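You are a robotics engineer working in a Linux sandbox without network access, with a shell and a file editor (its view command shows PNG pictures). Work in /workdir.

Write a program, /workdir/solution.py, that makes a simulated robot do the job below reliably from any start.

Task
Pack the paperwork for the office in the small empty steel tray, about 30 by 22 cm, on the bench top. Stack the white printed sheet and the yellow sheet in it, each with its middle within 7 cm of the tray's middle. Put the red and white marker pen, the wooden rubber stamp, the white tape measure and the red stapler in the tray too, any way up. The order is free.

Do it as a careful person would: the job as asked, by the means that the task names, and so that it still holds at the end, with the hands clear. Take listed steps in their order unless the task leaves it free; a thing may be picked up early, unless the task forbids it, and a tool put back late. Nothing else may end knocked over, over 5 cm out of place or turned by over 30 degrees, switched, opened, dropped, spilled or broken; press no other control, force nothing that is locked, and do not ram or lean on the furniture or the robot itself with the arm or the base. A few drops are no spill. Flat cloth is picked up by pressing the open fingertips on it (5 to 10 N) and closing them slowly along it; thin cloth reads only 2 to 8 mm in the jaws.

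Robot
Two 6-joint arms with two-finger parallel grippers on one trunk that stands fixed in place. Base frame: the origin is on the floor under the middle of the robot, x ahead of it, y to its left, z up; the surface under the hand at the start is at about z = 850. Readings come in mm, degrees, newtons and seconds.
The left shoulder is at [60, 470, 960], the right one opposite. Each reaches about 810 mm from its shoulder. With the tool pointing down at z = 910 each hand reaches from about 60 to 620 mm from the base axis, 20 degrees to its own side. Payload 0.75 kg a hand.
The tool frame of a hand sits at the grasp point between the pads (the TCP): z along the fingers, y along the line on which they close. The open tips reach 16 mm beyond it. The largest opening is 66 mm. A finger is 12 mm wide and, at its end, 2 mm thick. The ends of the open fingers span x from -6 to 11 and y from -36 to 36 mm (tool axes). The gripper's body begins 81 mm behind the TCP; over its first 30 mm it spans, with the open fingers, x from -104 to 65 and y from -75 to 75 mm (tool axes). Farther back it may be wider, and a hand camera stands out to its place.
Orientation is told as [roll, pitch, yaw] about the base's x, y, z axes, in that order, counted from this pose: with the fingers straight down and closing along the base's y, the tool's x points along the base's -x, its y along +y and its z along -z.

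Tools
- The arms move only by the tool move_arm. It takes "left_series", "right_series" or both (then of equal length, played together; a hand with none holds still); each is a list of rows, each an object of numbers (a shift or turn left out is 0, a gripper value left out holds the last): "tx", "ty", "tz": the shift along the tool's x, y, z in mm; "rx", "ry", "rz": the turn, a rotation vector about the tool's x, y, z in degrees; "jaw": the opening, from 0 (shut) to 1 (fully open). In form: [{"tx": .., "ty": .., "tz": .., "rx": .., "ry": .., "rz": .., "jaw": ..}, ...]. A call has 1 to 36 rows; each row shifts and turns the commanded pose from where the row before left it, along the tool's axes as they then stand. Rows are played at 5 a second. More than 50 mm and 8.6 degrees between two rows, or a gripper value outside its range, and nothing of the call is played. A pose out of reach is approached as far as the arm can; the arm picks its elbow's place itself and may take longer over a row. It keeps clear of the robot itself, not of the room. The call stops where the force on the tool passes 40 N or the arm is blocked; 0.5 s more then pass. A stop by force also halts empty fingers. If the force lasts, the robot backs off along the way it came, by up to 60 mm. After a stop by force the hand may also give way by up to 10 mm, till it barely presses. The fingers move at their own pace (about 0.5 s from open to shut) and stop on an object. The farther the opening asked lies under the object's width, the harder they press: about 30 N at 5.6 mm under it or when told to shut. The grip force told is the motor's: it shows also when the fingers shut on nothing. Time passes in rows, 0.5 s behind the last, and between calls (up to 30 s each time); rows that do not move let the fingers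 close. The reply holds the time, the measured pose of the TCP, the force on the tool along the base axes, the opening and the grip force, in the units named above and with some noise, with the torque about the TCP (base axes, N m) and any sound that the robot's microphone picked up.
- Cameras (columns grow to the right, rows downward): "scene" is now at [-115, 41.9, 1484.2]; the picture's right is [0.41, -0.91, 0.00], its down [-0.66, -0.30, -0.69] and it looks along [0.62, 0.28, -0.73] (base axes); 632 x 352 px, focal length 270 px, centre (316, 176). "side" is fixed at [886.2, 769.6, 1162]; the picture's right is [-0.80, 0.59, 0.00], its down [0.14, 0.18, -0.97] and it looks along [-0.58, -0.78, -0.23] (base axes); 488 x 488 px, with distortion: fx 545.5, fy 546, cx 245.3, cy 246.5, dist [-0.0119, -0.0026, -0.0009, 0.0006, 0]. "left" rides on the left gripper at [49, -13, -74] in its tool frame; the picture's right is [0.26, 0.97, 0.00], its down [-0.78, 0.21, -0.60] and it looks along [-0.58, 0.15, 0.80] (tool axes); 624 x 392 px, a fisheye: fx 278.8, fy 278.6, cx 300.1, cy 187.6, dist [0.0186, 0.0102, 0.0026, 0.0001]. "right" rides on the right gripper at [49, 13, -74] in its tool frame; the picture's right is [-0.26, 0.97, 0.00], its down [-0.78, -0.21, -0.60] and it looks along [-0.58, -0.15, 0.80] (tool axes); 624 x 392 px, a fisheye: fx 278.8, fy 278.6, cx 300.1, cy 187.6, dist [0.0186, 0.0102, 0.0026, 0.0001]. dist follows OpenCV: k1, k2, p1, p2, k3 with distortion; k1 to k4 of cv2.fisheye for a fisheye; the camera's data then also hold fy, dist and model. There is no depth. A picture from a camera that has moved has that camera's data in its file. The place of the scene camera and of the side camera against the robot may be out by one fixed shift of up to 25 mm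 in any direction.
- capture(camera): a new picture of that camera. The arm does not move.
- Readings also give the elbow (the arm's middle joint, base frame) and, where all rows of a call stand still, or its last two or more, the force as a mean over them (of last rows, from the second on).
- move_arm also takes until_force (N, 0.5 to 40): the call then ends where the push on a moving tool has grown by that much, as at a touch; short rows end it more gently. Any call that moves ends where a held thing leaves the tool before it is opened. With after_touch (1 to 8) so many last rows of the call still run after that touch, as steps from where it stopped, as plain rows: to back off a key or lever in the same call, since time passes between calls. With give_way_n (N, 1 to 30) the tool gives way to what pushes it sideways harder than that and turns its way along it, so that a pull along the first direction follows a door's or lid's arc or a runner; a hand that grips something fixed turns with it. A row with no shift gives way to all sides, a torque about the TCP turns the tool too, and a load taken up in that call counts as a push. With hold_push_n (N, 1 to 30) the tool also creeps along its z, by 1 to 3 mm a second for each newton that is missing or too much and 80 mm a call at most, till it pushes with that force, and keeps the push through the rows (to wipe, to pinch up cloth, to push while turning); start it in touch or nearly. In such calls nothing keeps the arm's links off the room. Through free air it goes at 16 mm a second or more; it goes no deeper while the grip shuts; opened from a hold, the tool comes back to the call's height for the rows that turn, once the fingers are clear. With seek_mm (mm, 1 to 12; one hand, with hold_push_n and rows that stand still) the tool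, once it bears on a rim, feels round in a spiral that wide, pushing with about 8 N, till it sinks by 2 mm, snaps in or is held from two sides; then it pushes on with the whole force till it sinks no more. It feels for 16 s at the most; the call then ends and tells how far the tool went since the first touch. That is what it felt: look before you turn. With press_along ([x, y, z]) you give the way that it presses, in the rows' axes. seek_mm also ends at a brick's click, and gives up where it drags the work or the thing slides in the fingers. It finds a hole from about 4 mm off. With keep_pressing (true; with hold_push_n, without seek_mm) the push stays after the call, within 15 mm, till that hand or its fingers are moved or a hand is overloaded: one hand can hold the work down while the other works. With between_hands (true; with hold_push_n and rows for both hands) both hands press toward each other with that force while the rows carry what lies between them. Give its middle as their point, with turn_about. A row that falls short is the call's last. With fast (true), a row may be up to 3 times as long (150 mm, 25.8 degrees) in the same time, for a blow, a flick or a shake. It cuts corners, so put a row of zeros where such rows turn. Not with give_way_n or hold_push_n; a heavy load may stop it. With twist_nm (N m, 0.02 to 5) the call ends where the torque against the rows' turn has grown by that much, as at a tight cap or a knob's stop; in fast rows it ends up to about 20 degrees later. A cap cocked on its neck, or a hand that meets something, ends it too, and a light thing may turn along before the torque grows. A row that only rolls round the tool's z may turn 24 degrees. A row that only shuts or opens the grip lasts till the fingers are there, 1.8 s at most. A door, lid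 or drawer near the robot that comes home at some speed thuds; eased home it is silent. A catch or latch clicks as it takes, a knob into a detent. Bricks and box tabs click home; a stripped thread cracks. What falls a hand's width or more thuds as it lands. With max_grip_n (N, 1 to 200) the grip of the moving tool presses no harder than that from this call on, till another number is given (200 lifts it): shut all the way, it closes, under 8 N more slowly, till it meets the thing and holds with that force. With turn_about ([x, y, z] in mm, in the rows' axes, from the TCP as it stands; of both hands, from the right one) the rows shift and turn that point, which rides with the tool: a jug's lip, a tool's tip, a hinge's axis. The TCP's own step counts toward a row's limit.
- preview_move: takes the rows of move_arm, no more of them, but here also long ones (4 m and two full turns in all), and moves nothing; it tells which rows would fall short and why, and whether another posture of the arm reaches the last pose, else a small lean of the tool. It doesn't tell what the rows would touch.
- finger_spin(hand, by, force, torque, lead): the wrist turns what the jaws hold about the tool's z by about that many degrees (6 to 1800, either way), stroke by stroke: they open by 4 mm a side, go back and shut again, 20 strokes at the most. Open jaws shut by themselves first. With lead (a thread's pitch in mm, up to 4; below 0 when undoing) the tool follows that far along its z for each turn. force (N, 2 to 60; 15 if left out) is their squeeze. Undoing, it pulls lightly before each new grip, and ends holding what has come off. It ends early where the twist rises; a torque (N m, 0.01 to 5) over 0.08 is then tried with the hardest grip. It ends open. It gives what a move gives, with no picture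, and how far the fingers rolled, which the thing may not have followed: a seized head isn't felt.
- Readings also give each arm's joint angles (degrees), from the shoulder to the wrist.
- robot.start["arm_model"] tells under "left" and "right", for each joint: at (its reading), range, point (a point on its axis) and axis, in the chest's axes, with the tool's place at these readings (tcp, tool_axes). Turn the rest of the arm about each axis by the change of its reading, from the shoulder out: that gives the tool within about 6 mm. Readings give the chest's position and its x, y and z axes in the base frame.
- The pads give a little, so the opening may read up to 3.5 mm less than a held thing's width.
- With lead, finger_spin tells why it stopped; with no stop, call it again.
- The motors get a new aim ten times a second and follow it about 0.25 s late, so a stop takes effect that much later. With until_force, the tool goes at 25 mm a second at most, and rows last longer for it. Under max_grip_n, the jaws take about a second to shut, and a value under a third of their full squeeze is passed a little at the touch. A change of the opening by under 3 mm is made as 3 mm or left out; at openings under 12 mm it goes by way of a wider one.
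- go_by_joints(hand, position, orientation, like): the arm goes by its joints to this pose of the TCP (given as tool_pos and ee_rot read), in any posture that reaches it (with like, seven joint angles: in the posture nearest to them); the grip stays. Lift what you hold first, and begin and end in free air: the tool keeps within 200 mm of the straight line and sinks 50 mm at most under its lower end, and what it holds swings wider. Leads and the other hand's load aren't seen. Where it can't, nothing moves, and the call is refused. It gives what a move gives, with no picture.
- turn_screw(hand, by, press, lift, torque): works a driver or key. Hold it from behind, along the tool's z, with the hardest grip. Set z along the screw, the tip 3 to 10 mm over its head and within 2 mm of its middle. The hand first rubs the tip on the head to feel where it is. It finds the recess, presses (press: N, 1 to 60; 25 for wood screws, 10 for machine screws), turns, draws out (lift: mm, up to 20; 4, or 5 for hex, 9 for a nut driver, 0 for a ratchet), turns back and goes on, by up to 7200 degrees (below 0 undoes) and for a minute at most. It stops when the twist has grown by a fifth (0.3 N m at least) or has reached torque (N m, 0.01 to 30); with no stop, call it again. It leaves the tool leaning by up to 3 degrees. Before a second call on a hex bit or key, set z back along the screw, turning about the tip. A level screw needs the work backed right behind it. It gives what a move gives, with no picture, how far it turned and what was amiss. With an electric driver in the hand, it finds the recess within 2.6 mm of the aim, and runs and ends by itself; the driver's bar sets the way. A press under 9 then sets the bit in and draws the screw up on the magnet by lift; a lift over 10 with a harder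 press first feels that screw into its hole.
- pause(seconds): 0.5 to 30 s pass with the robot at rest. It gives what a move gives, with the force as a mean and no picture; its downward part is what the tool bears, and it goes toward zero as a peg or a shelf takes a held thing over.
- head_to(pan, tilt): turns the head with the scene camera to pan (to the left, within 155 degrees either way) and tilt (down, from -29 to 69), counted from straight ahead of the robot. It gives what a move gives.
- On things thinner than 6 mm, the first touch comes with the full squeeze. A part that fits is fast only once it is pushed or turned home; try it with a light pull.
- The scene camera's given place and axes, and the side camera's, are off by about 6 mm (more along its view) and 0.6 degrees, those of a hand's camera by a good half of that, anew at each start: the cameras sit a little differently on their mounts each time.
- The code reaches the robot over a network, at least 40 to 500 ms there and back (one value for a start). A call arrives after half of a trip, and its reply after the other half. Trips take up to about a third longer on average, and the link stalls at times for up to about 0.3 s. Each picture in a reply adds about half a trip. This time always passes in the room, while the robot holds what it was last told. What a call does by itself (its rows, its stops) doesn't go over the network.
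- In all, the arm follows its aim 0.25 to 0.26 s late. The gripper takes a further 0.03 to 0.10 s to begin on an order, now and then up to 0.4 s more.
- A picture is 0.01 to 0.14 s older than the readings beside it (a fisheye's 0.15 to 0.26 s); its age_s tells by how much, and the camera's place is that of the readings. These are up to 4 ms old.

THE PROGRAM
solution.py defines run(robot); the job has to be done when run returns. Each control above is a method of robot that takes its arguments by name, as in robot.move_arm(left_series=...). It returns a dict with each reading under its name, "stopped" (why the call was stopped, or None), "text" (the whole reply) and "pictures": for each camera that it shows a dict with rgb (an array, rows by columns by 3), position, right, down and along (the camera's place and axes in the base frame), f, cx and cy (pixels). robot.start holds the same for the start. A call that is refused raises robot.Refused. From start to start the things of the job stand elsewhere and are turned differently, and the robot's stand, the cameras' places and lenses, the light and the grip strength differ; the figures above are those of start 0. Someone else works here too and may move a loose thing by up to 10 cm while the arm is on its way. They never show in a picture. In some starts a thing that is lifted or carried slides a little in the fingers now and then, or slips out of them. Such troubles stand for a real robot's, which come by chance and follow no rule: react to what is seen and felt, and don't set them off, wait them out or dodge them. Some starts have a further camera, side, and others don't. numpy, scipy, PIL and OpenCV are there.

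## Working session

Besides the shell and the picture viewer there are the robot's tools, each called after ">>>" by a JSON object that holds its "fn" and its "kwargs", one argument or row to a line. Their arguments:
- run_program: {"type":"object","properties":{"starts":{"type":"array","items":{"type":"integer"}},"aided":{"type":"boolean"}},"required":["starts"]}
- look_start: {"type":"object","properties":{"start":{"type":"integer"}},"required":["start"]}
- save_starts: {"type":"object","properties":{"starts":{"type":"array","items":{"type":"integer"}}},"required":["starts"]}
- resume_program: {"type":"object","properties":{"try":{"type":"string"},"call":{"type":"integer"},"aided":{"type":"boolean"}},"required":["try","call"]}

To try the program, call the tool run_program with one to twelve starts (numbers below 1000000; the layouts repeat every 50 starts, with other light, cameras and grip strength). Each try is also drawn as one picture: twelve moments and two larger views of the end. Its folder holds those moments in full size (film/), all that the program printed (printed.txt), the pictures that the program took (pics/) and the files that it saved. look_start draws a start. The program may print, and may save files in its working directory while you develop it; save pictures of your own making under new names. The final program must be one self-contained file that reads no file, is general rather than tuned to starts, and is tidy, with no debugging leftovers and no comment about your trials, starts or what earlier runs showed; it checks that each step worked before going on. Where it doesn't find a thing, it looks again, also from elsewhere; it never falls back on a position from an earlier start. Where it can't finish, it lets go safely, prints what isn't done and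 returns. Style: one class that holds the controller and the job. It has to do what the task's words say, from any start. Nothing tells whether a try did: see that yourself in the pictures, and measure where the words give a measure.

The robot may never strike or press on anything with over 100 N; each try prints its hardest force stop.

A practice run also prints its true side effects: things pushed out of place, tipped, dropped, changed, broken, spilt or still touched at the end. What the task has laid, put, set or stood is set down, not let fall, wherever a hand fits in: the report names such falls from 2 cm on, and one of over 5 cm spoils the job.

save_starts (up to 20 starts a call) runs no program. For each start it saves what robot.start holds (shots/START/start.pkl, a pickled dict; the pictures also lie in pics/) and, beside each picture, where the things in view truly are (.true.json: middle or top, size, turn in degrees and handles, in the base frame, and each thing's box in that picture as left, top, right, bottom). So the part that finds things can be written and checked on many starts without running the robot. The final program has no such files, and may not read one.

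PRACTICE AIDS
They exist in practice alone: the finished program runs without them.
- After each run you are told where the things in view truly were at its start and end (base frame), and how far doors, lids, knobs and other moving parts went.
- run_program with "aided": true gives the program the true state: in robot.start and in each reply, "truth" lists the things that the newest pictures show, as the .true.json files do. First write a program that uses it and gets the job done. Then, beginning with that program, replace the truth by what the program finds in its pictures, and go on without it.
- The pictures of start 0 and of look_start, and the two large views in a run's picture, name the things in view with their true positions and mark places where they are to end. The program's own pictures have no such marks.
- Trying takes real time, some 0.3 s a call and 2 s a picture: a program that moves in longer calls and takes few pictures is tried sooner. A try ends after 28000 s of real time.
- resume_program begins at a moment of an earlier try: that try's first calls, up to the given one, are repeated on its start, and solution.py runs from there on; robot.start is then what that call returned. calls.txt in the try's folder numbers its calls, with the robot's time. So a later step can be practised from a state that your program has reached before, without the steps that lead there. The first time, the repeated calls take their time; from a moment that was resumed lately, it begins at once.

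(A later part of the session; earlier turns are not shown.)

```bash
cd /workdir && cat src/00_head.py src/10_motion.py
```

```text
"""Packs two sheets, a marker, a stamp, a tape measure and a stapler into the steel tray.

Lengths are in mm, angles in degrees and places in the robot's base frame, unless noted.
"""
from contextlib import suppress
from functools import lru_cache
from itertools import combinations, product
from types import SimpleNamespace

import cv2
import numpy as np
from scipy import ndimage
from scipy.spatial.transform import Rotation

BENCH, UP = 850.0, np.array([0.0, 0.0, 1.0])
HANDS = ("left", "right")

# The arms. Joints: waist, shoulder, elbow, forearm roll, wrist pitch, wrist roll.
SIDE = {"left": -1, "right": 1}
SHOULDER = {hand: np.array([60.0, -470.0 * SIDE[hand], 960.0]) for hand in HANDS}
UPPER_ARM, FOREARM, HAND_LENGTH, ARM_BEND = 305.85, 300.0, 199.75, 11.23
JOINT_LOW = np.array([-60, -60, 22, -150, 10, -171])
JOINT_HIGH = np.array([100, 67, 165, 150, 120, 171])
JOINT_SPARE = 2.8
JOINT_FRICTION = np.array([0.1, 0.85, 0.7, 0.1, 0.5, 0.3])
JOINT_STIFFNESS = np.array([4600.0, 4000.0])  # N mm per degree, shoulder and elbow
FULL_OPENING = 66.0
FINGER = np.array([(x, y, z) for xs, thickness, z in (((-3, 8), 3, 16), ((-36, 29), 24, -48), ((-36, 29), 24, -58))
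                   for x in xs for y in (0, thickness)], float)
PARKED = np.array([-8.0, -12.0, 96.0, 0.0, 96.0, 0.0])
SURVEY = np.array([
    [0, -12, 88, 0, 108, 0], [20, 0, 100, -20, 58, 30], [58, 5, 72, -8, 104, 10], [50, 10, 84, 22, 66, -110],
    [32, 18, 60, -18, 94, -85], [28, 32, 50, 15, 112, -10], [52, 20, 60, 18, 94, 85], [8, 12, 66, 15, 96, 95],
    [-18, 28, 48, 0, 70, 168], [-2, 38, 42, -8, 50, 165], [12, 26, 50, 12, 76, 150], [22, 38, 42, 8, 50, 160],
    [32, 26, 50, -10, 72, 168], [44, 36, 44, 10, 56, 155]], float)
# The rest of the hand, as balls in the tool's axes: rail, camera, bracket and wrist.
BODY = np.array([(x, y, -84, 13) for x in (-14, 14) for y in range(-66, 67, 22)]
                + [(x, y, -74, 11) for x in (40, 56) for y in (-13, 13)]
                + [(x, y, z, 15) for x, z in ((-92, -103), (-68, -113), (-92, -122)) for y in (-24, 0, 24)]
                + [(0, 0, z, 40) for z in (-130, -165, -200)], float)
PAD = np.array([2.5, 0.0, 5.0])
TRAVEL_HEIGHT, HOVER = BENCH + 150, 70.0
AMPLE_GAP, LEAST_GAP = 38.0, 18.0  # between a carried thing and what it passes
EASY_REACH, FULL_REACH = 575.0, 594.0  # from shoulder to wrist
SHEET_HOVER, SHEET_SPREAD, SHEET_LEEWAY = 155.0, 60.0, 62.0
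SHEET_PRESS = 12.0  # N
ATTEMPTS, NEARBY = 8, 170.0

# Calibration: how far joint offsets and camera mounts are expected to be out, for hand cameras and the head's.
OFFSET_SPREAD = {True: [1, 0.3, 0.4, 4, 2, 2, 3, 3, 3, 0.3, 0.3, 0.3], False: [1] * 6 + [15, 15, 15, 0.7, 0.7, 0.7]}
SLACK_SPREAD = [0.6, 0.6, 0.6, 0.08, 0.08, 0.08]
PIXEL_SHIFT = 0.5

# The map of the bench.
CELL, MAP_ORIGIN, MAP_SHAPE = 2.0, np.array([150.0, -650.0]), (376, 651)
LAYER, LAYERS = 5.0, 30

# The things, built of parts: colour, the axes in which the part is round, its middle, its half sizes, its pitch.
TRAY_HALF, TRAY_FLOOR = np.array([150.0, 110.0]), 3.0
PARTS = {
    "tray": [("edge", "", (149, 0, 44), (2.5, 102, 1), 0), ("edge", "", (-149, 0, 44), (2.5, 102, 1), 0),
             ("edge", "", (0, 109, 44), (142, 2.5, 1), 0), ("edge", "", (0, -109, 44), (142, 2.5, 1), 0)],
    "sheet": [("white", "", (0, 0, 0), (105, 74, 0), 0)],
    "print": [("ink", "", (0, 0, 10), (88, 60, 0), 0)],
    "dye": [("yellow", "", (0, 0, 15), (98, 72, 0), 0)],
    "stapler": [("red", "", (0, 0, 46), (68, 15.5, 8), 7), ("dark", "", (0, 0, 5), (74, 18, 5), 0)],
    "tape measure": [("dark", "xz", (0, 0, 32), (35, 15, 33), 0), ("dark", "", (0, 0, 15), (35, 15, 16), 0),
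                     ("white", "xz", (0, 17, 31), (28, 1, 28), 0), ("white", "xz", (0, -17, 31), (28, 1, 28), 0),
                     ("white", "xyz", (23, 0, 59), (10, 8, 4), 40), ("dark", "", (0, -18.5, 31), (19, 0, 13), 0)],
    "stamp": [("wood", "", (0, 0, 10), (30, 15, 10), 0), ("wood", "xy", (0, 0, 36), (8, 8, 16), 0),
              ("wood", "xyz", (0, 0, 61), (15.5, 15.5, 17), 0)],
    "marker": [("red", "yz", (44, 0, 9), (23.5, 9, 9), 0), ("red", "yz", (-64, 0, 9), (3.5, 8, 8), 0),
               ("white", "yz", (-21, 0, 9), (39.5, 8, 8), 0)]}
SHEETS = ("white sheet", "yellow sheet")
SOLIDS = ("tape measure", "marker", "stapler", "stamp")
ITEMS = SHEETS + SOLIDS
# The ways a thing can lie, as roll and pitch.
ATTITUDES = {kind: [(0, 0)] for kind in PARTS} | {
    "stamp": [(0, 0), (90, 0)], "stapler": [(0, 0), (90, 0), (-90, 0)], "tape measure": [(0, 0), (90, 0)]}
GOOD_MATCH = {"tray": 0.38, "sheet": 0.5, "print": 0.3, "dye": 0.62,
              "marker": 0.55, "stamp": 0.55, "stapler": 0.5, "tape measure": 0.45}
YELLOW_TINT = 0.2
GUESSES = dict.fromkeys(PARTS, 1) | {"marker": 6, "stamp": 6, "stapler": 3, "tape measure": 25}
# Where a thing can be gripped: point, the axis along which the fingers close (None for any), width, penalty.
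GRIPS = {
    "sheet": [((x, y, 0), 0, 6, (x / 16) ** 2 + (y / 14) ** 2)
              for x, y in [*product((0, -15, 15, -30, 30), (0, -15, 15)), (0, -45), (0, 45), (-65, 0), (65, 0)]],
    "marker": [((x, 0, 9), 1, 17, abs(x) / 12) for x in (0, -15, 15, -35, 35)],
    "stamp": [((0, 0, 60), None, 31, 0)],
    "stapler": [((x, 0, 41 - x / 8), 1, 33, ((x - 5) / 22) ** 2) for x in (5, -15, 25, -40, 50)]
    + [((25, 0, 26), 2, 52, 0)],
    "tape measure": [((0, 0, 42), 1, 34, 0), ((0, 0, 53), 1, 34, 1), ((-16, 0, 48), 1, 34, 2), ((16, 0, 48), 1, 34, 2),
                     ((0, 0, 51), 0, FULL_OPENING, 10)]}


class Packer:
    """The controller and the job."""

    def __init__(self, robot):
        self.robot = robot
        self.reply = robot.start
        self.offsets = {camera: np.zeros(12) for camera in HANDS + ("scene",)}
        self.aim = {hand: self.read_pose(hand) for hand in HANDS}
        self.goal = {hand: self.joints(hand) for hand in HANDS}
        self.lead, self.trim = ({hand: np.zeros(6) for hand in HANDS} for _ in range(2))
        self.things, self.ground, self.front = {}, np.zeros(MAP_SHAPE), np.inf
        self.mount = {}
        for hand in HANDS:
            place, axes = self.read_pose(hand)
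            picture = robot.start["pictures"][hand]
            self.mount[hand] = (axes.T @ (picture["position"] - place), axes.T @ self.picture_axes(picture))

    # ------------------------------------------------------------------ kinematics

    @staticmethod
    def turn(axis, degrees):
        """Rotation matrices about x, y or z, for one angle or an array of them."""
        angle = np.radians(degrees)
        k = "xyz".index(axis)
        i, j = (k + 1) % 3, (k + 2) % 3
        matrix = np.zeros(np.shape(angle) + (3, 3))
        matrix[..., k, k] = 1
        matrix[..., i, i] = matrix[..., j, j] = np.cos(angle)
        matrix[..., j, i] = np.sin(angle)
        matrix[..., i, j] = -np.sin(angle)
        return matrix

    @staticmethod
    def twist(vector):
        return Rotation.from_rotvec(vector, degrees=True).as_matrix()

    @staticmethod
    def untwist(matrix):
        return Rotation.from_matrix(matrix).as_rotvec(degrees=True)

    def forward(self, hand, joints):
        """The tool's place and axes at these joint angles."""
        q, side = np.moveaxis(np.asarray(joints, float), -1, 0), SIDE[hand]
        waist = self.turn("z", side * q[0])
        upper = waist @ self.turn("y", q[1] + ARM_BEND)
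        lower = waist @ self.turn("y", q[1] + q[2])
        axes = lower @ self.turn("z", side * q[3]) @ self.turn("y", q[4]) @ self.turn("z", side * q[5])
        place = SHOULDER[hand] + upper[..., 2] * UPPER_ARM + lower[..., 2] * FOREARM + axes[..., 2] * HAND_LENGTH
        return place, axes

    def inverse(self, hand, place, axes):
        """Joint angles for tool poses, and whether each pose is within reach."""
        side = SIDE[hand]
        x, y, z = np.moveaxis(place - axes[..., 2] * HAND_LENGTH - SHOULDER[hand], -1, 0)
        cosine = (x * x + y * y + z * z - UPPER_ARM ** 2 - FOREARM ** 2) / (2 * UPPER_ARM * FOREARM)
        bend = np.arccos(np.clip(cosine, -1, 1))
        lean = np.arctan2(np.hypot(x, y), z) - np.arctan2(FOREARM * np.sin(bend), UPPER_ARM + FOREARM * np.cos(bend))
        waist, lean, bend = np.degrees([np.arctan2(y, x), lean, bend])
        wrist = np.swapaxes(self.turn("z", waist) @ self.turn("y", lean + bend), -1, -2) @ axes
        joints = np.stack([
            side * waist, lean - ARM_BEND, bend + ARM_BEND,
            side * np.degrees(np.arctan2(wrist[..., 1, 2], wrist[..., 0, 2])),
            np.degrees(np.arccos(np.clip(wrist[..., 2, 2], -1, 1))),
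            side * np.degrees(np.arctan2(wrist[..., 2, 1], -wrist[..., 2, 0]))], -1)
        read = joints - self.offsets[hand][:6]
        return joints, ((read >= JOINT_LOW) & (read <= JOINT_HIGH)).all(-1)

    # ------------------------------------------------------------------ readings

    def read_pose(self, hand):
        """The tool's pose as the motors tell it."""
        turned = Rotation.from_euler("xyz", self.reply[hand + "_ee_rot"], degrees=True).as_matrix()
        return np.array(self.reply[hand + "_tool_pos"], float), turned @ self.turn("y", 180)

    def read_joints(self, hand):
        return np.delete(np.array(self.reply[hand + "_joint angles"], float), 2)

    def joints(self, hand):
        return self.read_joints(hand) + self.offsets[hand][:6]

    def pose(self, hand):
        """The tool's pose, corrected by the calibration."""
        return self.forward(hand, self.joints(hand))

    def opening(self, hand):
        return self.reply[hand + "_width"]

    # ------------------------------------------------------------------ motion

    def went_through(self, hand):
        """Whether the last call ran to its end; after a stop, moves count from where the arm is."""
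        if self.reply["stopped"]:
            self.aim[hand], self.goal[hand], self.lead[hand] = self.read_pose(hand), self.joints(hand), np.zeros(6)
        return not self.reply["stopped"]

    def play(self, hand, rows):
        """Plays rows; False if the robot refused or stopped them."""
        for first in range(0, len(rows), 36):
            try:
                self.reply = self.robot.move_arm(**{hand + "_series": rows[first:first + 36]})
            except self.robot.Refused:
                self.reply = dict(self.reply, stopped="refused")
            if not self.went_through(hand):
                return False
        return True

    def anchor(self, hand):
        """In free air: states the aim absolutely, as rows that fall short leave the robot counting from elsewhere."""
        place, axes = self.aim[hand]
        angles = Rotation.from_matrix(axes @ self.turn("y", 180)).as_euler("xyz", degrees=True)
        with suppress(self.robot.Refused):
            self.reply = self.robot.go_by_joints(hand=hand, position=place.tolist(), orientation=angles.tolist(),
                                                 like=list(self.reply[hand + "_joint angles"]))
            self.went_through(hand)

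    def take_up_lag(self, hand):
        """In free air: counts from where the arm really is, so that the next move makes up for its lag."""
        self.trim[hand] += self.goal[hand] - self.joints(hand)
        self.goal[hand] = self.joints(hand)

    def follow(self, hand, path):
        """Moves through a list of joint angles, aiming ahead of each joint by what its friction holds back."""
        rows = []
        for joints in path:
            self.lead[hand] = np.clip(self.lead[hand] + (joints - self.goal[hand]) / 0.3, -1, 1)
            self.goal[hand] = joints
            ahead = self.lead[hand] * JOINT_FRICTION + self.trim[hand]
            aim = np.clip(joints - self.offsets[hand][:6] + ahead, JOINT_LOW - JOINT_SPARE, JOINT_HIGH + JOINT_SPARE)
            place, axes = self.forward(hand, aim)
            last_place, last_axes = self.aim[hand]
            swing = self.untwist(last_axes.T @ axes)
            parts = int(max(np.linalg.norm(place - last_place) / 49, np.linalg.norm(swing) / 8.5)) + 1
            for part in range(parts):
                shift = (last_axes @ self.twist(swing * part / parts)).T @ (place - last_place)
                rows.append(dict(zip(("tx", "ty", "tz", "rx", "ry", "rz"), (np.r_[shift, swing] / parts).tolist())))
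            self.aim[hand] = place, axes
        return self.play(hand, rows)

    @staticmethod
    def ease(steps):
        """Shares of a way that takes so many steps at full speed, with a gentle start and end."""
        count = int(np.ceil(steps)) + 2
        speed = np.minimum(np.minimum(np.arange(1, count + 1), np.arange(count, 0, -1) - 0.5), 3)
        return np.cumsum(speed) / speed.sum()

    def even_path(self, hand, stations):
        """A path through a list of joint angles along which the tool moves at an even pace."""
        corners = [self.goal[hand], *stations]
        path = np.concatenate([np.linspace(a, b, 6) for a, b in zip(corners, corners[1:])])
        places, axes = self.forward(hand, path)
        turns = np.linalg.norm(self.untwist(np.swapaxes(axes[:-1], 1, 2) @ axes[1:]), axis=1)
        steps = np.r_[0, np.cumsum(np.maximum(np.linalg.norm(np.diff(places, axis=0), axis=1) / 40, turns / 7.8))]
        moments = self.ease(steps[-1]) * steps[-1]
        return np.array([np.interp(moments, steps, angles) for angles in path.T]).T

    def hop(self, hand, joints):
        """Goes to these joint angles first up and then down.

        Where shoulder and elbow of a stretched arm turn opposite ways, their friction reads as a large force.
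        """
        top = joints.copy()
        top[1:3] = np.minimum(self.goal[hand], joints)[1:3] - 2
        for way, station in ((-1, top), (1, joints)):
            self.lead[hand][1:3] = way
            if not self.follow(hand, self.even_path(hand, [station])):
                return False
        return True

    def pass_along(self, hand, path):
        """Follows a path through free air, hopping on after a stop unless the arm is blocked or its load is gone."""
        moving, opening = True, self.opening(hand)
        for _ in range(6):
            if moving and self.follow(hand, path):
                return True
            if "blocked" in self.reply["stopped"] or self.opening(hand) < opening / 2:
                break
            if moving:
                path = path[min(abs(path - self.goal[hand]).sum(1).argmin() + 3, len(path) - 1):]
            moving = self.hop(hand, path[0])
        return False

    def lifted(self, hand, joints):
        """These joint angles with the shoulder raised until the whole hand is at travelling height."""
        tries = joints - np.outer(np.arange(0, 40, 0.5), np.eye(6)[1])
        places, axes = self.forward(hand, tries)
        balls = self.hand_balls(FULL_OPENING)
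        return tries[np.argmax((places[:, 2:] + axes[:, 2] @ balls[:, :3].T - balls[:, 3]).min(1) > TRAVEL_HEIGHT)]

    def travel(self, hand, joints):
        """Goes up, over and down to these joint angles, with the other arm out of the way."""
        other = HANDS[hand == "left"]
        if abs(self.goal[other] - PARKED).max() > 10 and joints is not PARKED:
            self.travel(other, PARKED)
        self.trim[hand] = np.zeros(6)
        if self.goal[hand][2] < min(42, joints[2] - 8):
            self.hop(hand, self.goal[hand] + (50 - self.goal[hand][2]) * np.array([0, -0.7, 1, 0, -0.3, 0]))
        stations = [self.lifted(hand, station) for station in np.linspace(self.goal[hand], joints, 9)]
        return self.pass_along(hand, self.even_path(hand, stations + [joints]))

    def line_to(self, hand, place, axes, step):
        """Moves the tool along a straight line, as far as it reaches."""
        start, start_axes = self.forward(hand, self.goal[hand])
        swing = self.untwist(start_axes.T @ axes)
        shares = self.ease(max(np.linalg.norm(place - start) / step, np.linalg.norm(swing) / 6))[:, None]
        path, reached = self.inverse(hand, start + shares * (place - start), start_axes @ self.twist(shares * swing))
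        path = path[np.logical_and.accumulate(reached)]
        return len(path) > 0 and self.follow(hand, path) and reached.all()

    def set_opening(self, hand, opening, step=FULL_OPENING):
        """Moves the fingers, by no less than the step in each row."""
        rows = max(int(abs(opening - self.opening(hand)) / step), 1)
        openings = np.linspace(self.opening(hand), opening, rows + 1)[1:]
        return self.play(hand, [{"jaw": float(np.clip(o / FULL_OPENING, 0, 1))} for o in openings])

    def press(self, hand, force):
        """Bears down with shoulder and elbow alone, so that the wrist keeps both fingertips level."""
        joints = self.goal[hand].copy()
        reach = np.linalg.norm((self.forward(hand, joints)[0] - SHOULDER[hand])[:2])
        levers = np.array([reach, reach - UPPER_ARM * np.sin(np.radians(joints[1] + ARM_BEND))])
        joints[1:3] += force * levers / JOINT_STIFFNESS
        self.lead[hand] *= [0, 1, 1, 0, 0, 0]
        return self.follow(hand, np.linspace(self.goal[hand], joints, 4)[1:])
```

```bash
cd /workdir && cat src/50_plan.py src/55_track.py; cat exp/relA.py
```

```text
    # ------------------------------------------------------------------ planning

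    def tray_margin(self, points):
        """How far points lie inside the tray's walls; negative outside."""
        tray = self.things["tray"]
        return (TRAY_HALF - abs((points[..., :2] - tray.spot) @ tray.axes[:2, :2])).min(-1)

    @staticmethod
    def raised(hand, places, axes, rise, limit=FULL_REACH):
        """Where the tool comes from or goes to: above these places, in the plane of its pads, and within reach."""
        way = UP - axes[..., 2:, 1] * axes[..., 1]
        low = places - axes[..., 2] * HAND_LENGTH - SHOULDER[hand]
        high = low + rise * way / way[..., 2:]
        limit = np.maximum(np.linalg.norm(low, axis=-1, keepdims=True) + rise / 100, limit)
        share = np.sqrt(limit ** 2 - high[..., 2:] ** 2) / np.linalg.norm(high[..., :2], axis=-1, keepdims=True)
        return places + high - low - high * (1, 1, 0) * np.maximum(1 - share, 0)

    def strain(self, hand, places, axes, hover):
        """A penalty for poses near the arm's limits; infinite where the pose or the way to it is out of reach."""
        joints, reached = self.inverse(hand, np.stack([places, self.raised(hand, places, axes, hover)]), axes)
        read = joints - self.offsets[hand][:6]
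        spare = np.minimum(read - JOINT_LOW, JOINT_HIGH - read).min((0, -1))
        penalty = (np.maximum(46 - joints[0, ..., 2], 0) / 8) ** 2 + np.maximum(6 - spare, 0) / 2
        return np.where(reached.all(0), penalty, np.inf)

    def crowding(self, hand, field, places, axes, balls, wanted):
        """A penalty for coming nearer to obstacles than wanted, at these poses or on the way to them."""
        way = [self.raised(hand, places, axes, rise) for rise in (0, 20, 45)]
        gap = np.min([self.clearance(field, stage, axes, balls) for stage in way], 0)
        return 4 * (1 - np.clip(gap / wanted, 0, 1)) ** 2 + 3 * np.maximum(4 - gap, 0)

    def grasps(self, hand, thing, field, others):
        """The better ways for a hand to take a thing."""
        flexible = thing.kind in ("stapler", "tape measure") and thing.attitude == (0, 0)
        leans = np.array(list(product(range(-60, 61, 5), range(-40, 41, 8) if flexible else [0],
                                      (0, -10, 10, -20, 20) if flexible else [0])))
        turns = self.turn("z", leans[:, 2]) @ self.turn("x", leans[:, 1]) @ self.turn("y", 180 + leans[:, 0])
        flat = thing.kind == "sheet"
        hover = SHEET_HOVER if flat else HOVER
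        awkward = (leans[:, 0] / (20 if flat else 30)) ** 2 + abs(leans) @ (0, 1 / 5, 1 / 7)
        floor = BENCH + TRAY_FLOOR * (self.tray_margin(thing.spot) > 0) + (1 if flat else 3)
        options = []
        for point, closing, width, penalty in GRIPS[thing.kind]:
            if closing is None:
                headings = np.arange(0, 360, 15)
            elif abs(thing.axes[2, closing]) < 0.3:
                headings = np.degrees(np.arctan2(*thing.axes[1::-1, closing])) + np.array([90, -90])
            else:
                continue
            axes = (self.turn("z", headings)[:, None] @ turns).reshape(-1, 3, 3)
            places = thing.place + thing.axes @ point - axes @ PAD
            opening = min(width + 30, FULL_OPENING)
            balls = self.hand_balls(opening)
            places[:, 2] = np.maximum(places[:, 2], floor - (axes[:, 2] @ balls[balls[:, 3] == 0, :3].T).min(1))
            costs = penalty + np.tile(awkward, len(headings)) + self.strain(hand, places, axes, hover)
            if width == FULL_OPENING:
                costs[axes[..., 2] @ thing.axes[:, 2] > -0.3] = np.inf
            keep = np.flatnonzero(np.isfinite(costs))
            costs[keep] += (self.crowding(hand, field, places[keep], axes[keep], balls, 9)
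                            + self.crowding(hand, others, places[keep], axes[keep], balls, 20))
            options += [SimpleNamespace(hand=hand, place=places[n], axes=axes[n], width=width, opening=opening,
                                        flat=flat, hover=hover, cost=costs[n], lean=leans[n % len(leans)])
                        for n in keep]
        options.sort(key=lambda grasp: grasp.cost)
        return [grasp for pitch in set(leans[:, 0]) for grasp in [g for g in options if g.lean[0] == pitch][:3]]

    def resting_places(self, thing, in_tray):
        """Spots, turns about the vertical and penalties for setting a thing down in the tray or else beside it."""
        tray = self.things["tray"]
        if in_tray:
            step = 8 if thing.kind == "sheet" else 14
            spots = tray.spot + step * np.array(list(product(range(-9, 10), range(-6, 7)))) @ tray.axes[:2, :2].T
        else:
            spots = np.array(list(product(self.front + np.arange(10, 280, 18), tray.spot[1] - np.arange(130, 400, 18))))
        yaws = np.add.outer((0, 180), range(-12, 13, 4)).ravel() if thing.kind == "sheet" else np.arange(0, 360, 15)
        turns = np.tile(tray.yaw + yaws - thing.yaw, len(spots))
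        spots = spots.repeat(len(yaws), 0)
        rim = cv2.convexHull(np.float32(self.surface(thing)[:, :2] - thing.spot))[:, 0]
        rims = spots[:, None] + rim @ self.turn("z", -turns)[:, :2, :2]
        reach = spots - SHOULDER["left"][:2]
        distance, from_middle = np.linalg.norm([reach, spots - tray.spot], axis=2)
        if in_tray:
            keep = self.tray_margin(rims).min(1) > 10
            if thing.kind == "sheet":
                costs = (from_middle / 30) ** 2
            else:
                costs = (900 - np.linalg.norm(spots - SHOULDER["right"][:2], axis=1)) / 250
                costs += abs(self.tray_margin(spots) - 75) / 40
            if thing.kind in ("marker", "stamp"):
                # Light things roll or topple off the crease that pinching leaves across the middle of a sheet.
                costs += np.clip(100 - abs((spots - tray.spot) @ tray.axes[:2, 0]), 0, 60) / 20
        else:
            keep = (rims[..., 0].min(1) > self.front - 15) & (from_middle < self.apart(thing, tray) - 30)
            across = np.sin(np.radians(thing.yaw + turns) - np.arctan2(reach[:, 1], reach[:, 0]))
            costs = 7 + np.maximum(distance - 550, 0) / 40 * (1 + 2 * across ** 2)
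        return spots[keep], turns[keep], costs[keep]

    def route(self, plan):
        """A low but free way from the grasp to the release that keeps the thing level, as joint angles, or None."""
        hand, ends = plan.hand, ((plan.place, plan.axes), (plan.end_place, plan.end_axes))
        rolls = [self.inverse(hand, *end)[0] @ (1, 0, 0, 0, 0, -1) * SIDE[hand] for end in ends]
        turn = plan.turn + 360 * round((rolls[1] - rolls[0] - plan.turn) / 360)
        best, best_gap = None, LEAST_GAP
        for rise in [SHEET_HOVER] if plan.flat else range(46, 131, 14):
            start, end = (self.raised(hand, place, axes, rise, limit) - axes[:, 2] * HAND_LENGTH
                          for (place, axes), limit in zip(ends, (EASY_REACH, FULL_REACH)))
            shares = np.r_[0, self.ease(np.linalg.norm(end - start) / 22 + abs(turn) / 8)]
            axes = self.turn("z", shares * turn) @ plan.axes
            places = start + shares[:, None] * (end - start) + axes[..., 2] * HAND_LENGTH
            joints, reached = self.inverse(hand, places, axes)
            if reached.all() and abs(np.diff(joints, axis=0)).max() < 40:
                gap = self.clearance(plan.field, places, axes, plan.balls).min()
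                if gap > AMPLE_GAP:
                    return joints
                if gap > best_gap:
                    best, best_gap = joints, gap + 3
        return best

    def plan_for(self, name, grasps):
        """The best way to bring a thing by one of these grasps into the tray, or else nearer to it; or None."""
        thing, field = self.things[name], self.distances(without=name)
        resting = {in_tray: self.resting_places(thing, in_tray) for in_tray in (True, False)}
        best, bound = None, 60
        for grasp, in_tray in product(sorted(grasps, key=lambda grasp: grasp.cost), resting):
            hand, (spots, turns, costs) = grasp.hand, resting[in_tray]
            spins, foot = self.turn("z", turns), np.r_[thing.spot, BENCH]
            places = np.insert(spots, 2, BENCH + TRAY_FLOOR * in_tray, axis=1) + spins @ (grasp.place - foot)
            axes = spins @ grasp.axes
            roll = self.inverse(hand, places, axes)[0][:, 5] - self.inverse(hand, grasp.place, grasp.axes)[0][5]
            costs = costs + grasp.cost + self.strain(hand, places, axes, grasp.hover) + abs(roll) / 150
            keep = np.flatnonzero(costs < bound)
            load = np.insert((self.surface(thing, 22) - grasp.place) @ grasp.axes, 3, 0, axis=1)
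            balls = np.r_[self.hand_balls(grasp.width + 18), load]
            costs[keep] += self.crowding(hand, field, places[keep], axes[keep], balls, 20)
            for n in keep[np.argsort(costs[keep])[:12]]:
                if costs[n] >= bound:
                    break
                plan = SimpleNamespace(**dict(
                    vars(grasp), end_place=places[n], end_axes=axes[n], end_spot=spots[n], end_yaw=thing.yaw + turns[n],
                    turn=turns[n], in_tray=in_tray, field=field, balls=balls, name=name))
                plan.route = self.route(plan)
                if plan.route is not None:
                    best, bound = plan, costs[n]
        return best

    def plan(self, name, tried):
        """The best plan for a thing among all grasps, with those like the ones tried counting as worse."""
        fields = self.distances(), self.distances(without=name)
        grasps = [grasp for hand in HANDS for grasp in self.grasps(hand, self.things[name], *fields)]
        for grasp, (hand, place, axes) in product(grasps, tried):
            if grasp.hand == hand and np.linalg.norm(grasp.place - place) < 20:
                grasp.cost += max(1.5 - np.linalg.norm(self.untwist(axes.T @ grasp.axes)) / 20, 0)
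        return self.plan_for(name, grasps)

    # ------------------------------------------------------------------ keeping track of things

    @staticmethod
    def apart(first, second):
        return np.linalg.norm(first.spot - second.spot)

    def note_shift(self, name, shift):
        thing = self.things[name]
        self.things[name] = self.lay(thing.kind, thing.attitude, thing.spot + shift, thing.yaw)

    def packed(self, name):
        if name not in self.things or "tray" not in self.things:
            return False
        thing = self.things[name]
        if name in SHEETS:
            return self.apart(thing, self.things["tray"]) < SHEET_LEEWAY
        astride = thing.radius > 60 and self.tray_margin(self.surface(thing)).min() < -16
        return self.tray_margin(thing.spot) > 0 and not astride

    def spot_in(self, name, views, near=(0, 0), reach=np.inf):
        """Looks for a thing in these views, within reach of a spot; notes a good match and returns the best."""
        def allowed(spots):
            return (np.linalg.norm(spots - near, axis=-1) < reach) & (spots[..., 0] > 200) & (spots[..., 0] < 860)

        def on_bare_bench(spots):
            taken = [self.things[other].spot for other in ("tray",) + SHEETS if other in self.things]
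            return np.all([allowed(spots)] + [np.linalg.norm(spots - spot, axis=-1) > 150 for spot in taken], 0)

        self.things.pop(name, None)
        match = self.find("sheet", views, on_bare_bench) if name in SHEETS else self.find(name, views, allowed)
        if self.good(match):
            self.things[name] = match
        elif name in SHEETS and "tray" in self.things:
            # Paper hardly stands out from the steel, but its print or its dye does.
            for kind in ("print", "dye"):
                mark = self.find(kind, views, lambda spots: allowed(spots) & (self.tray_margin(spots) > -60))
                if self.good(mark) and SHEETS[int(self.tint(mark, views) > YELLOW_TINT)] == name:
                    self.things[name] = self.lay("sheet", mark.attitude, mark.spot, mark.yaw)
        return match

    def seek_widely(self, name, views):
        """Looks for a thing all over the bench, and takes a closer look at a doubtful match."""
        match = self.spot_in(name, views)
        if match and name not in self.things:
            self.spot_in(name, self.look_around(match.spot), match.spot, NEARBY)

    def seek(self, name, near):
        """Finds a thing anew: first around a spot, then all over the bench."""
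        self.spot_in(name, self.look_around(near), near, NEARBY)
        if name not in self.things:
            self.seek_widely(name, self.survey())

    def confirm(self, name, view):
        """Whether a view shows the thing where it is thought to be; if so, its place is corrected."""
        thing = self.things[name]
        close = self.fit(thing, [view], np.degrees(np.arange(-6, 7, 2) / thing.radius), 16, 1.5, leash=50)
        loose = self.fit(thing, [view], [0], 70, 2.0, leash=500)
        if not self.good(close, 0.8) or self.apart(close, thing) > 12 or self.apart(loose, thing) > 28:
            return False
        self.things[name] = close
        return True

    def off_centre(self, thing, view):
        """By how much a gripped thing with red parts lies along its length from where it should."""
        red, errors = self.colours(view)["red"] > 100, []
        for shift, yaw in product(range(-70, 71, 10), (0, -8, 8)):
            drawing, axes = np.zeros_like(view.clear), self.turn("z", yaw) @ thing.axes
            for colour, points in self.shape(thing.kind, 10):
                if colour == "red":
                    pixels = self.project(view, thing.place + (points + (shift, 0, 0)) @ axes.T)
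                    cv2.fillConvexPoly(drawing, cv2.convexHull(np.int32(pixels)), 1)
            error = 500 + np.count_nonzero((drawing != red) * view.clear)
            errors.append((error * (1 + (shift / 50) ** 2), abs(shift)))
        return min(errors)[1]

    def tray_moved(self, view):
        """Whether the tray has been moved; if so, notes the new place of it and of what it holds."""
        old = self.things["tray"]
        in_place = self.confirm("tray", view)
        self.things["tray"] = old
        if in_place:
            return False
        views = [view, self.look("scene")]
        new = self.refine(self.fit(old, views, range(-24, 25, 2), 111, 3.0), views)
        if not self.good(new, 0.8) or new.score < self.refine(old, views).score + 0.1:
            return False
        for name in filter(self.packed, ITEMS):
            self.note_shift(name, new.spot - old.spot)
        self.things["tray"] = new
        return True

    def take_stock(self):
        """Surveys the bench, calibrates, finds the tray and what is not in it yet, and maps all else."""
        views = self.survey()
        if not self.calibrate(views):
            return
        wanted = [name for name in ITEMS if not self.packed(name)]
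        self.things = {name: self.things[name] for name in ITEMS if name not in wanted}
        for name in ["tray"] + wanted:
            self.seek_widely(name, views)
        found = [self.things[name] for name in wanted if name in self.things]
        sheets = [thing for thing in found if thing.kind == "sheet"]
        if len(sheets) == len(SHEETS):
            self.things.update(zip(SHEETS, sorted(sheets, key=lambda sheet: self.tint(sheet, views))))
        if found and "tray" in self.things:
            self.front = min(self.front, *(self.surface(thing)[:, 0].min() for thing in found))
            self.ground = self.map_ground(views)

def let_go(self, plan):
    hand = plan.hand
    if plan.flat and self.holds(plan):
        place, axes = self.forward(hand, self.goal[hand])
        self.line_to(hand, place + 6 * UP, axes, 4)
        self.set_opening(hand, 44, step=5.5)
        self.state(hand, 'released')
    else:
        self.set_opening(hand, max(plan.width, self.opening(hand)) + 18, step=5.5)
    place, axes = self.pose(hand)
    self.line_to(hand, self.raised(hand, place, axes, plan.hover), axes, 14)
    self.set_opening(hand, FULL_OPENING)
Packer.let_go = let_go
def experiment(d):
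    d.do_job()
```

```bash
cd /workdir && python3 tools/sheets.py 'runs/03[345]*' | cut -c1-170 | head -30; cat tools/sheets.py | head -60; cat tools/lg.sh; cat tools/job.py | head -80
```

```text
033 62 1: W 12 o 95 h 39 | 2: W 39 o 97 h 39 Y 16 o 96 h 41 | tape: h 59 | end: W 42 o100 h 19 Y 25 o 96 h 25 | z 38 13 21 44
033 66 1: W 17 o 88 h 44 | 2: W 16 o 91 h 31 Y  8 o 91 h 34 | tape: h 49 | end: W 13 o 96 h 35 Y  7 o 89 h 31 | z 38 12 26 43
033 68 1: W  3 o 90 h 25 | 2: W 14 o 91 h 23 Y  7 o 86 h 49 | tape: h 50 | end: W 16 o 95 h 10 Y  8 o 90 h 19 | z 38 14 25 43
033 69 1: W 12 o 97 h 35 | 2: W 43 o100 h 13 Y 20 o 95 h 52 | tape: h 33 | end: W 41 o100 h  9 Y 23 o 94 h 30 | z 38 13 22 43
033 70 1: W 10 o 96 h 30 | 2: W  2 o 98 h 28 Y 11 o 97 h 32 | tape: h 41 | end: W  2 o100 h 13 Y 14 o 98 h 19 | z 38 12 21 43
033 71 1: W  0 o 90 h 21 | 2: W  4 o 99 h 14 Y  5 o 91 h 26 | tape: h 26 | end: W 12 o100 h 12 Y 13 o 95 h 17 | z 38 12 26 43
034 72 1: W 18 o 98 h 17 | 2: W 43 o 98 h 16 Y 20 o 94 h 30 | tape: h 35 | end: W 41 o100 h 23 Y 19 o 94 h 31 | z 38 13 23 43
034 73 1: W 20 o 98 h 27 | 2: W 46 o 98 h 28 Y 13 o 95 h 43 | tape: h 50 | end: W 45 o 99 h 17 Y 15 o 94 h 30 | z 38 13 21 44
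034 74 1: W  8 o 92 h 20 | 2: W 18 o 92 h 19 Y  3 o 90 h 30 | tape: h 32 | end: W 20 o 95 h 21 Y  3 o 90 h 32 | z 38 12 23 44
034 75 1: W  5 o 92 h 46 | 2: W 28 o 99 h 27 Y 18 o 97 h 28 | tape: h 35 | end: W 30 o100 h  9 Y 19 o 98 h 13 | z 38 13 21 44
034 76 1: W  4 o 91 h 26 | 2: W 30 o 91 h 22 Y  9 o 86 h 70 | tape: h 68 | end: W 32 o 95 h 17 Y 10 o 95 h 19 | z 38 12 26 43
034 77 1: W 19 o 93 h 29 | 2: W 39 o 94 h 29 Y  4 o 73 h 95 | tape: h107 | end: W 37 o 97 h 28 Y  1 o 79 h 89 | z 38 14 27 43
035 78 1: W 14 o 94 h 20 | 2: W 45 o 98 h 17 Y 20 o 92 h 46 | tape: h 35 | end: W 45 o100 h 26 Y 19 o 94 h 33 | z 38 13 22 43
035 79 1: W  8 o 97 h 25 | 2: W 16 o 98 h 31 Y 16 o 98 h 29 | tape: h 40 | end: W 16 o100 h 14 Y 19 o 97 h 25 | z 38 14 21 43
035 80 1: W 20 o 87 h 46 | 2: W 56 o 88 h 56 Y 20 o 94 h 39 | tape: h 31 | end: W 63 o 91 h 49 Y 26 o 97 h 33 | z 39 12 23 43
035 81 1: W  6 o 88 h 47 | 2: W 10 o 96 h 29 Y  1 o 89 h 36 | tape: h 56 | end: W 10 o 96 h 17 Y  1 o 88 h 32 | z 38 12 21 43
035 82 1: W 17 o 95 h 38 | 2: W 13 o 93 h 56 Y  4 o 88 h 60 | tape: h122 | end: W 16 o 99 h 14 Y 30 o 58 h 74 | z 38 12 25 44
035 83 1: W  2 o 83 h 74 | 2: W  2 o 97 h 35 Y  5 o 97 h 40 | tape: h 49 | end: W  4 o100 h 16 Y  6 o 98 h 16 | z 38 14 24 44
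"""sheets.py GLOB..: state of the sheets after each release and at the end, and solids' final offsets/tilts"""
import sys,glob,pickle,re,numpy as np
N={'W':'cube test sheet','Y':'delivery note'}
for r in sorted(x for a in sys.argv[1:] for x in glob.glob(a)):
    V=sum([pickle.load(open(f,'rb')) for f in sorted(glob.glob(r+'/views*.pkl'))],[]);L=open(r+'/log.txt').read()
    def st(i,k):
        T=V[i]['truth'];t=T[N[k]];return f"{k}{np.linalg.norm(np.subtract(t['centre'],T['sample tray']['centre'])[:2]):3.0f} o{t['lies_open']*100:3.0f} h{t['top_z']-853:3.0f}"
    at=lambda n:int(re.search(r' v(\d+)\] (NO)?PLAN '+n,L)[1])
    a,b,c=at('yellow'),at('tape'),at('marker');T=V[-1]['truth']
    print(r[5:8],r[14:],'1:',st(a,'W'),'| 2:',st(b,'W'),st(b,'Y'),'| tape:',st(c,'Y')[-4:],'| end:',st(-1,'W'),st(-1,'Y'),'| z',*[round(T[n]['centre'][2]-850) for n in('tape measure','marker pen','stapler','rubber stamp')])
#!/bin/bash
# compact log
sed -E 's/ dq \[[^]]*\]//; s/\[ +/[/g; s/ +/ /g; s/\. /  /g; s/\.\]/]/g; s/ +/ /g; s/the force on the tool passed.*/FORCE/; s/ yaw None//; s/ tilt None//; s/ -> None//' /workdir/runs/$1/log.txt | grep -vE "calibrated|MOVED (mould of|concrete)" | cut -c1-${2:-170}
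def experiment(d):
    d.do_job()
```

```bash
cd /workdir && tools/lg.sh 036_start80 200 | head -50; ls runs/036_start80
```

```text
[63 114s v28] spot tray True [441 148] yaw 360 att 0 score 0.55 | truth d [1 -2] z 872.0 yaw 0.0 tilt 0
[63 114s v28] spot white sheet True [413 389] yaw 96 att 0 score 0.86 | truth d [3 479] z 850.0 open 1.0 top 851.0
[63 114s v28] spot yellow sheet True [409 -94] yaw 84 att 0 score 0.87 | truth d [-1 -484] z 850.0 open 1.0 top 851.0
[63 114s v28] spot tape measure True [756 231] yaw 222 att 0 score 0.57 | truth d [3 -4] z 883.0 yaw -139.0 tilt 1
[63 114s v28] spot marker True [615 -265] yaw 265 att 0 score 0.87 | truth d [-1 -6] z 859.0 yaw -95.0 tilt 0
[63 114s v28] spot stapler True [656 -50] yaw 168 att 0 score 0.83 | truth d [-3 -5] z 866.0 yaw 168.0 tilt 0
[63 114s v28] spot stamp True [332 -347] yaw 63 att 0 score 0.87 | truth d [-4 -4] z 889.0 yaw -113.0 tilt 0
[63 114s v28] tint sheet 0.86 0.59
[63 114s v28] tint sheet 0.87 0.0
[63 114s v28] PLAN white sheet left [35 0 0] 4.93 True [441 156] 275 3s
[68 158s v29] confirm white sheet True [409 -94] yaw 84 att 0 score 0.87 | truth d [-1 -4] z 850.0 open 1.0 top 851.0 shift [0 0] [0 0]
[70 164s v29] down True left at [404.8 -78.1 868.7] err [-0.7 0.5 2.9] [0.1 -0.2 -0.1] F [-2.7, 0.9, 9.4] w 36.0 0.1
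[73 170s v29] held True left at [406.2 -78.4 872.2] err [0.7 0 6.7] [-0.2 -0.4 -0.1] F [-7.0, 14.0, -2.6] w 1.5 18.9
[74 174s v29] lifted True left at [392 -41.2 1013.6] err [0 0 0] [0 0 0] F [1.4, 0.4, -8.6] w 1.5 18.4
[79 193s v30] down True left at [457.1 161.4 870 ] err [1 0.6 1.2] [-0.1 -0.1 0.1] F [2.4, -0.7, 7.7] w 1.5 19.0
[81 197s v30] released left at [454.6 161.8 871.9] err [-1.5 1 -2.9] [0.3 1.3 0 ] F [7.4, -3.7, -6.0] w 44.2 0.1
[84 202s v31] tint print 0.32 0.0
[84 202s v31] spot white sheet True [482 138] yaw 44 att 0 score 0.00 | truth d [-14 -24] z 861.0 open 0.47 top 883.0
[84 202s v31] PLAN yellow sheet left [0 0 0] 0.0 True [441 148] 267 2s
[88 212s v32] confirm yellow sheet True [413 389] yaw 96 att 0 score 0.87 | truth d [3 -1] z 850.0 open 1.0 top 851.0 shift [0 0] [0 0]
[90 218s v32] down True left at [415 390 866.7] err [-0.5 0.7 -0.3] [-0 -0.1 0 ] F [0.8, -1.0, 9.7] w 36.0 0.1
[93 226s v32] held True left at [419.9 388.2 871 ] err [4.6 -1.1 4.2] [-0.2 -0.8 0.4] F [1.8, 0.7, -6.0] w 1.5 28.6
[94 230s v32] lifted True left at [416.5 389.3 1023.1] err [0 0 0] [0 0 0] F [1.4, 0.3, -8.8] w 1.5 29.2
 >> call 98 MOVED cube test sheet [496.0, 162.0, 860.0] -> [514.0, 159.0, 861.0]
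[98 242s v33] down True left at [441.1 144.9 872 ] err [-0 -0.6 2 ] [0.1 -0.1 0.5] F [0.9, -1.6, 7.8] w 1.5 28.8
 >> call 100 MOVED cube test sheet [515.0, 160.0, 861.0] -> [533.0, 165.0, 861.0]
[100 246s v33] released left at [441.3 147.2 875 ] err [0.1 1.7 -1 ] [0.7 0.3 0.6] F [-3.0, 1.5, -3.5] w 44.0 0.0
[103 251s v34] tint print 0.63 0.89
[103 251s v34] tint dye 0.66 0.88
[103 251s v34] spot yellow sheet True [460 145] yaw 11 att 0 score 0.00 | truth d [10 -4] z 866.0 open 0.9 top 890.0
[103 251s v34] PLAN tape measure left [-60 -16 -20] 14.87 True [511 176] 393 3s
[107 264s v35] confirm tape measure True [754 231] yaw 225 att 0 score 0.45 | truth d [2 -4] z 883.0 yaw -139.0 tilt 1 shift [-1.5 0 ] [0 2]
[109 269s v35] down True left at [750.7 232.6 907.4] err [-0.6 1.9 -1.1] [0.1 0.1 0.6] F [-24.7, 13.0, 2.7] w 65.9 0.1
[112 273s v36] held True left at [752.1 231.7 909.8] err [0.8 1 1.3] [0.5 -0.1 0.2] F [10.8, -5.7, 5.2] w 33.2 28.4
 !! call 113 move_arm {'stopped': 'stopped in row 6 (left hand): FORCE
 !! call 114 move_arm {'stopped': 'stopped in row 4 (left hand): FORCE
[116 282s v36] hauled left at [725.8 216.5 909.1] err [2.5 -0.6 0.7] [0.1 -0.3 -0.4] F [30.1, -16.6, -6.0] w 31.8 24.5
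[117 285s v36] lifted True left at [709.9 245.9 1021 ] err [0 0 0] [0 0 0] F [6.6, -3.3, -10.5] w 31.8 24.2
 >> call 121 MOVED delivery note [450.0, 149.0, 867.0] -> [455.0, 146.0, 860.0]
[121 296s v37] down True left at [510.7 172.6 915.9] err [2.1 -1.2 4.4] [-0.6 -0.7 0.1] F [-13.0, 14.7, 1.8] w 31.8 24.4
[125 302s v38] confirm tape measure False [511 176] yaw 246 att 0 score 0.12 | truth d [-13 2] z 890.0 yaw -124.0 tilt 5 shift [0 0] [30 6]
[131 317s v41] spot tape measure True [528 170] yaw 231 att 0 score 0.62 | truth d [4 -4] z 890.0 yaw -124.0 tilt 5
[131 317s v41] PLAN marker right [35 0 0] 1.36 True [357 134] 365 2s
[136 338s v42] confirm marker True [614 -265] yaw 265 att 0 score 0.75 | truth d [-2 -6] z 859.0 yaw -95.0 tilt 0 shift [-1.5 0 ] [-2 0]
[138 342s v42] down True right at [613.2 -269.2 875.5] err [0.2 0.7 7.7] [0.2 -0.6 0.2] F [2.1, 0.0, 4.1] w 47.0 0.1
[141 346s v43] held True right at [613.4 -269.1 874.2] err [0.3 0.8 6.3] [0.3 -0.6 0.2] F [1.7, -0.4, 4.4] w 14.8 29.0
[142 349s v43] lifted True right at [614.3 -269.4 962.7] err [0 0 0] [0 0 0] F [-3.7, -0.7, -7.3] w 14.8 29.0
[146 360s v44] down True right at [358.7 133.5 879.8] err [1.8 4 9 ] [1.3 -0.5 -0.3] F [11.6, 16.2, 13.1] w 14.6 28.7
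[150 366s v45] confirm marker True [358 139] yaw 270 att 0 score 0.61 | truth d [-1 -2] z 863.0 yaw -91.0 tilt 0 shift [1.5 4.5] [2 6]
[150 366s v45] PLAN stapler right [-55 8 10] 7.29 True [455 176] 417 3s
calls.txt
data.pkl
film
film.png
log.txt
pics
printed.txt
solution.py
views0.pkl
views1.pkl
```

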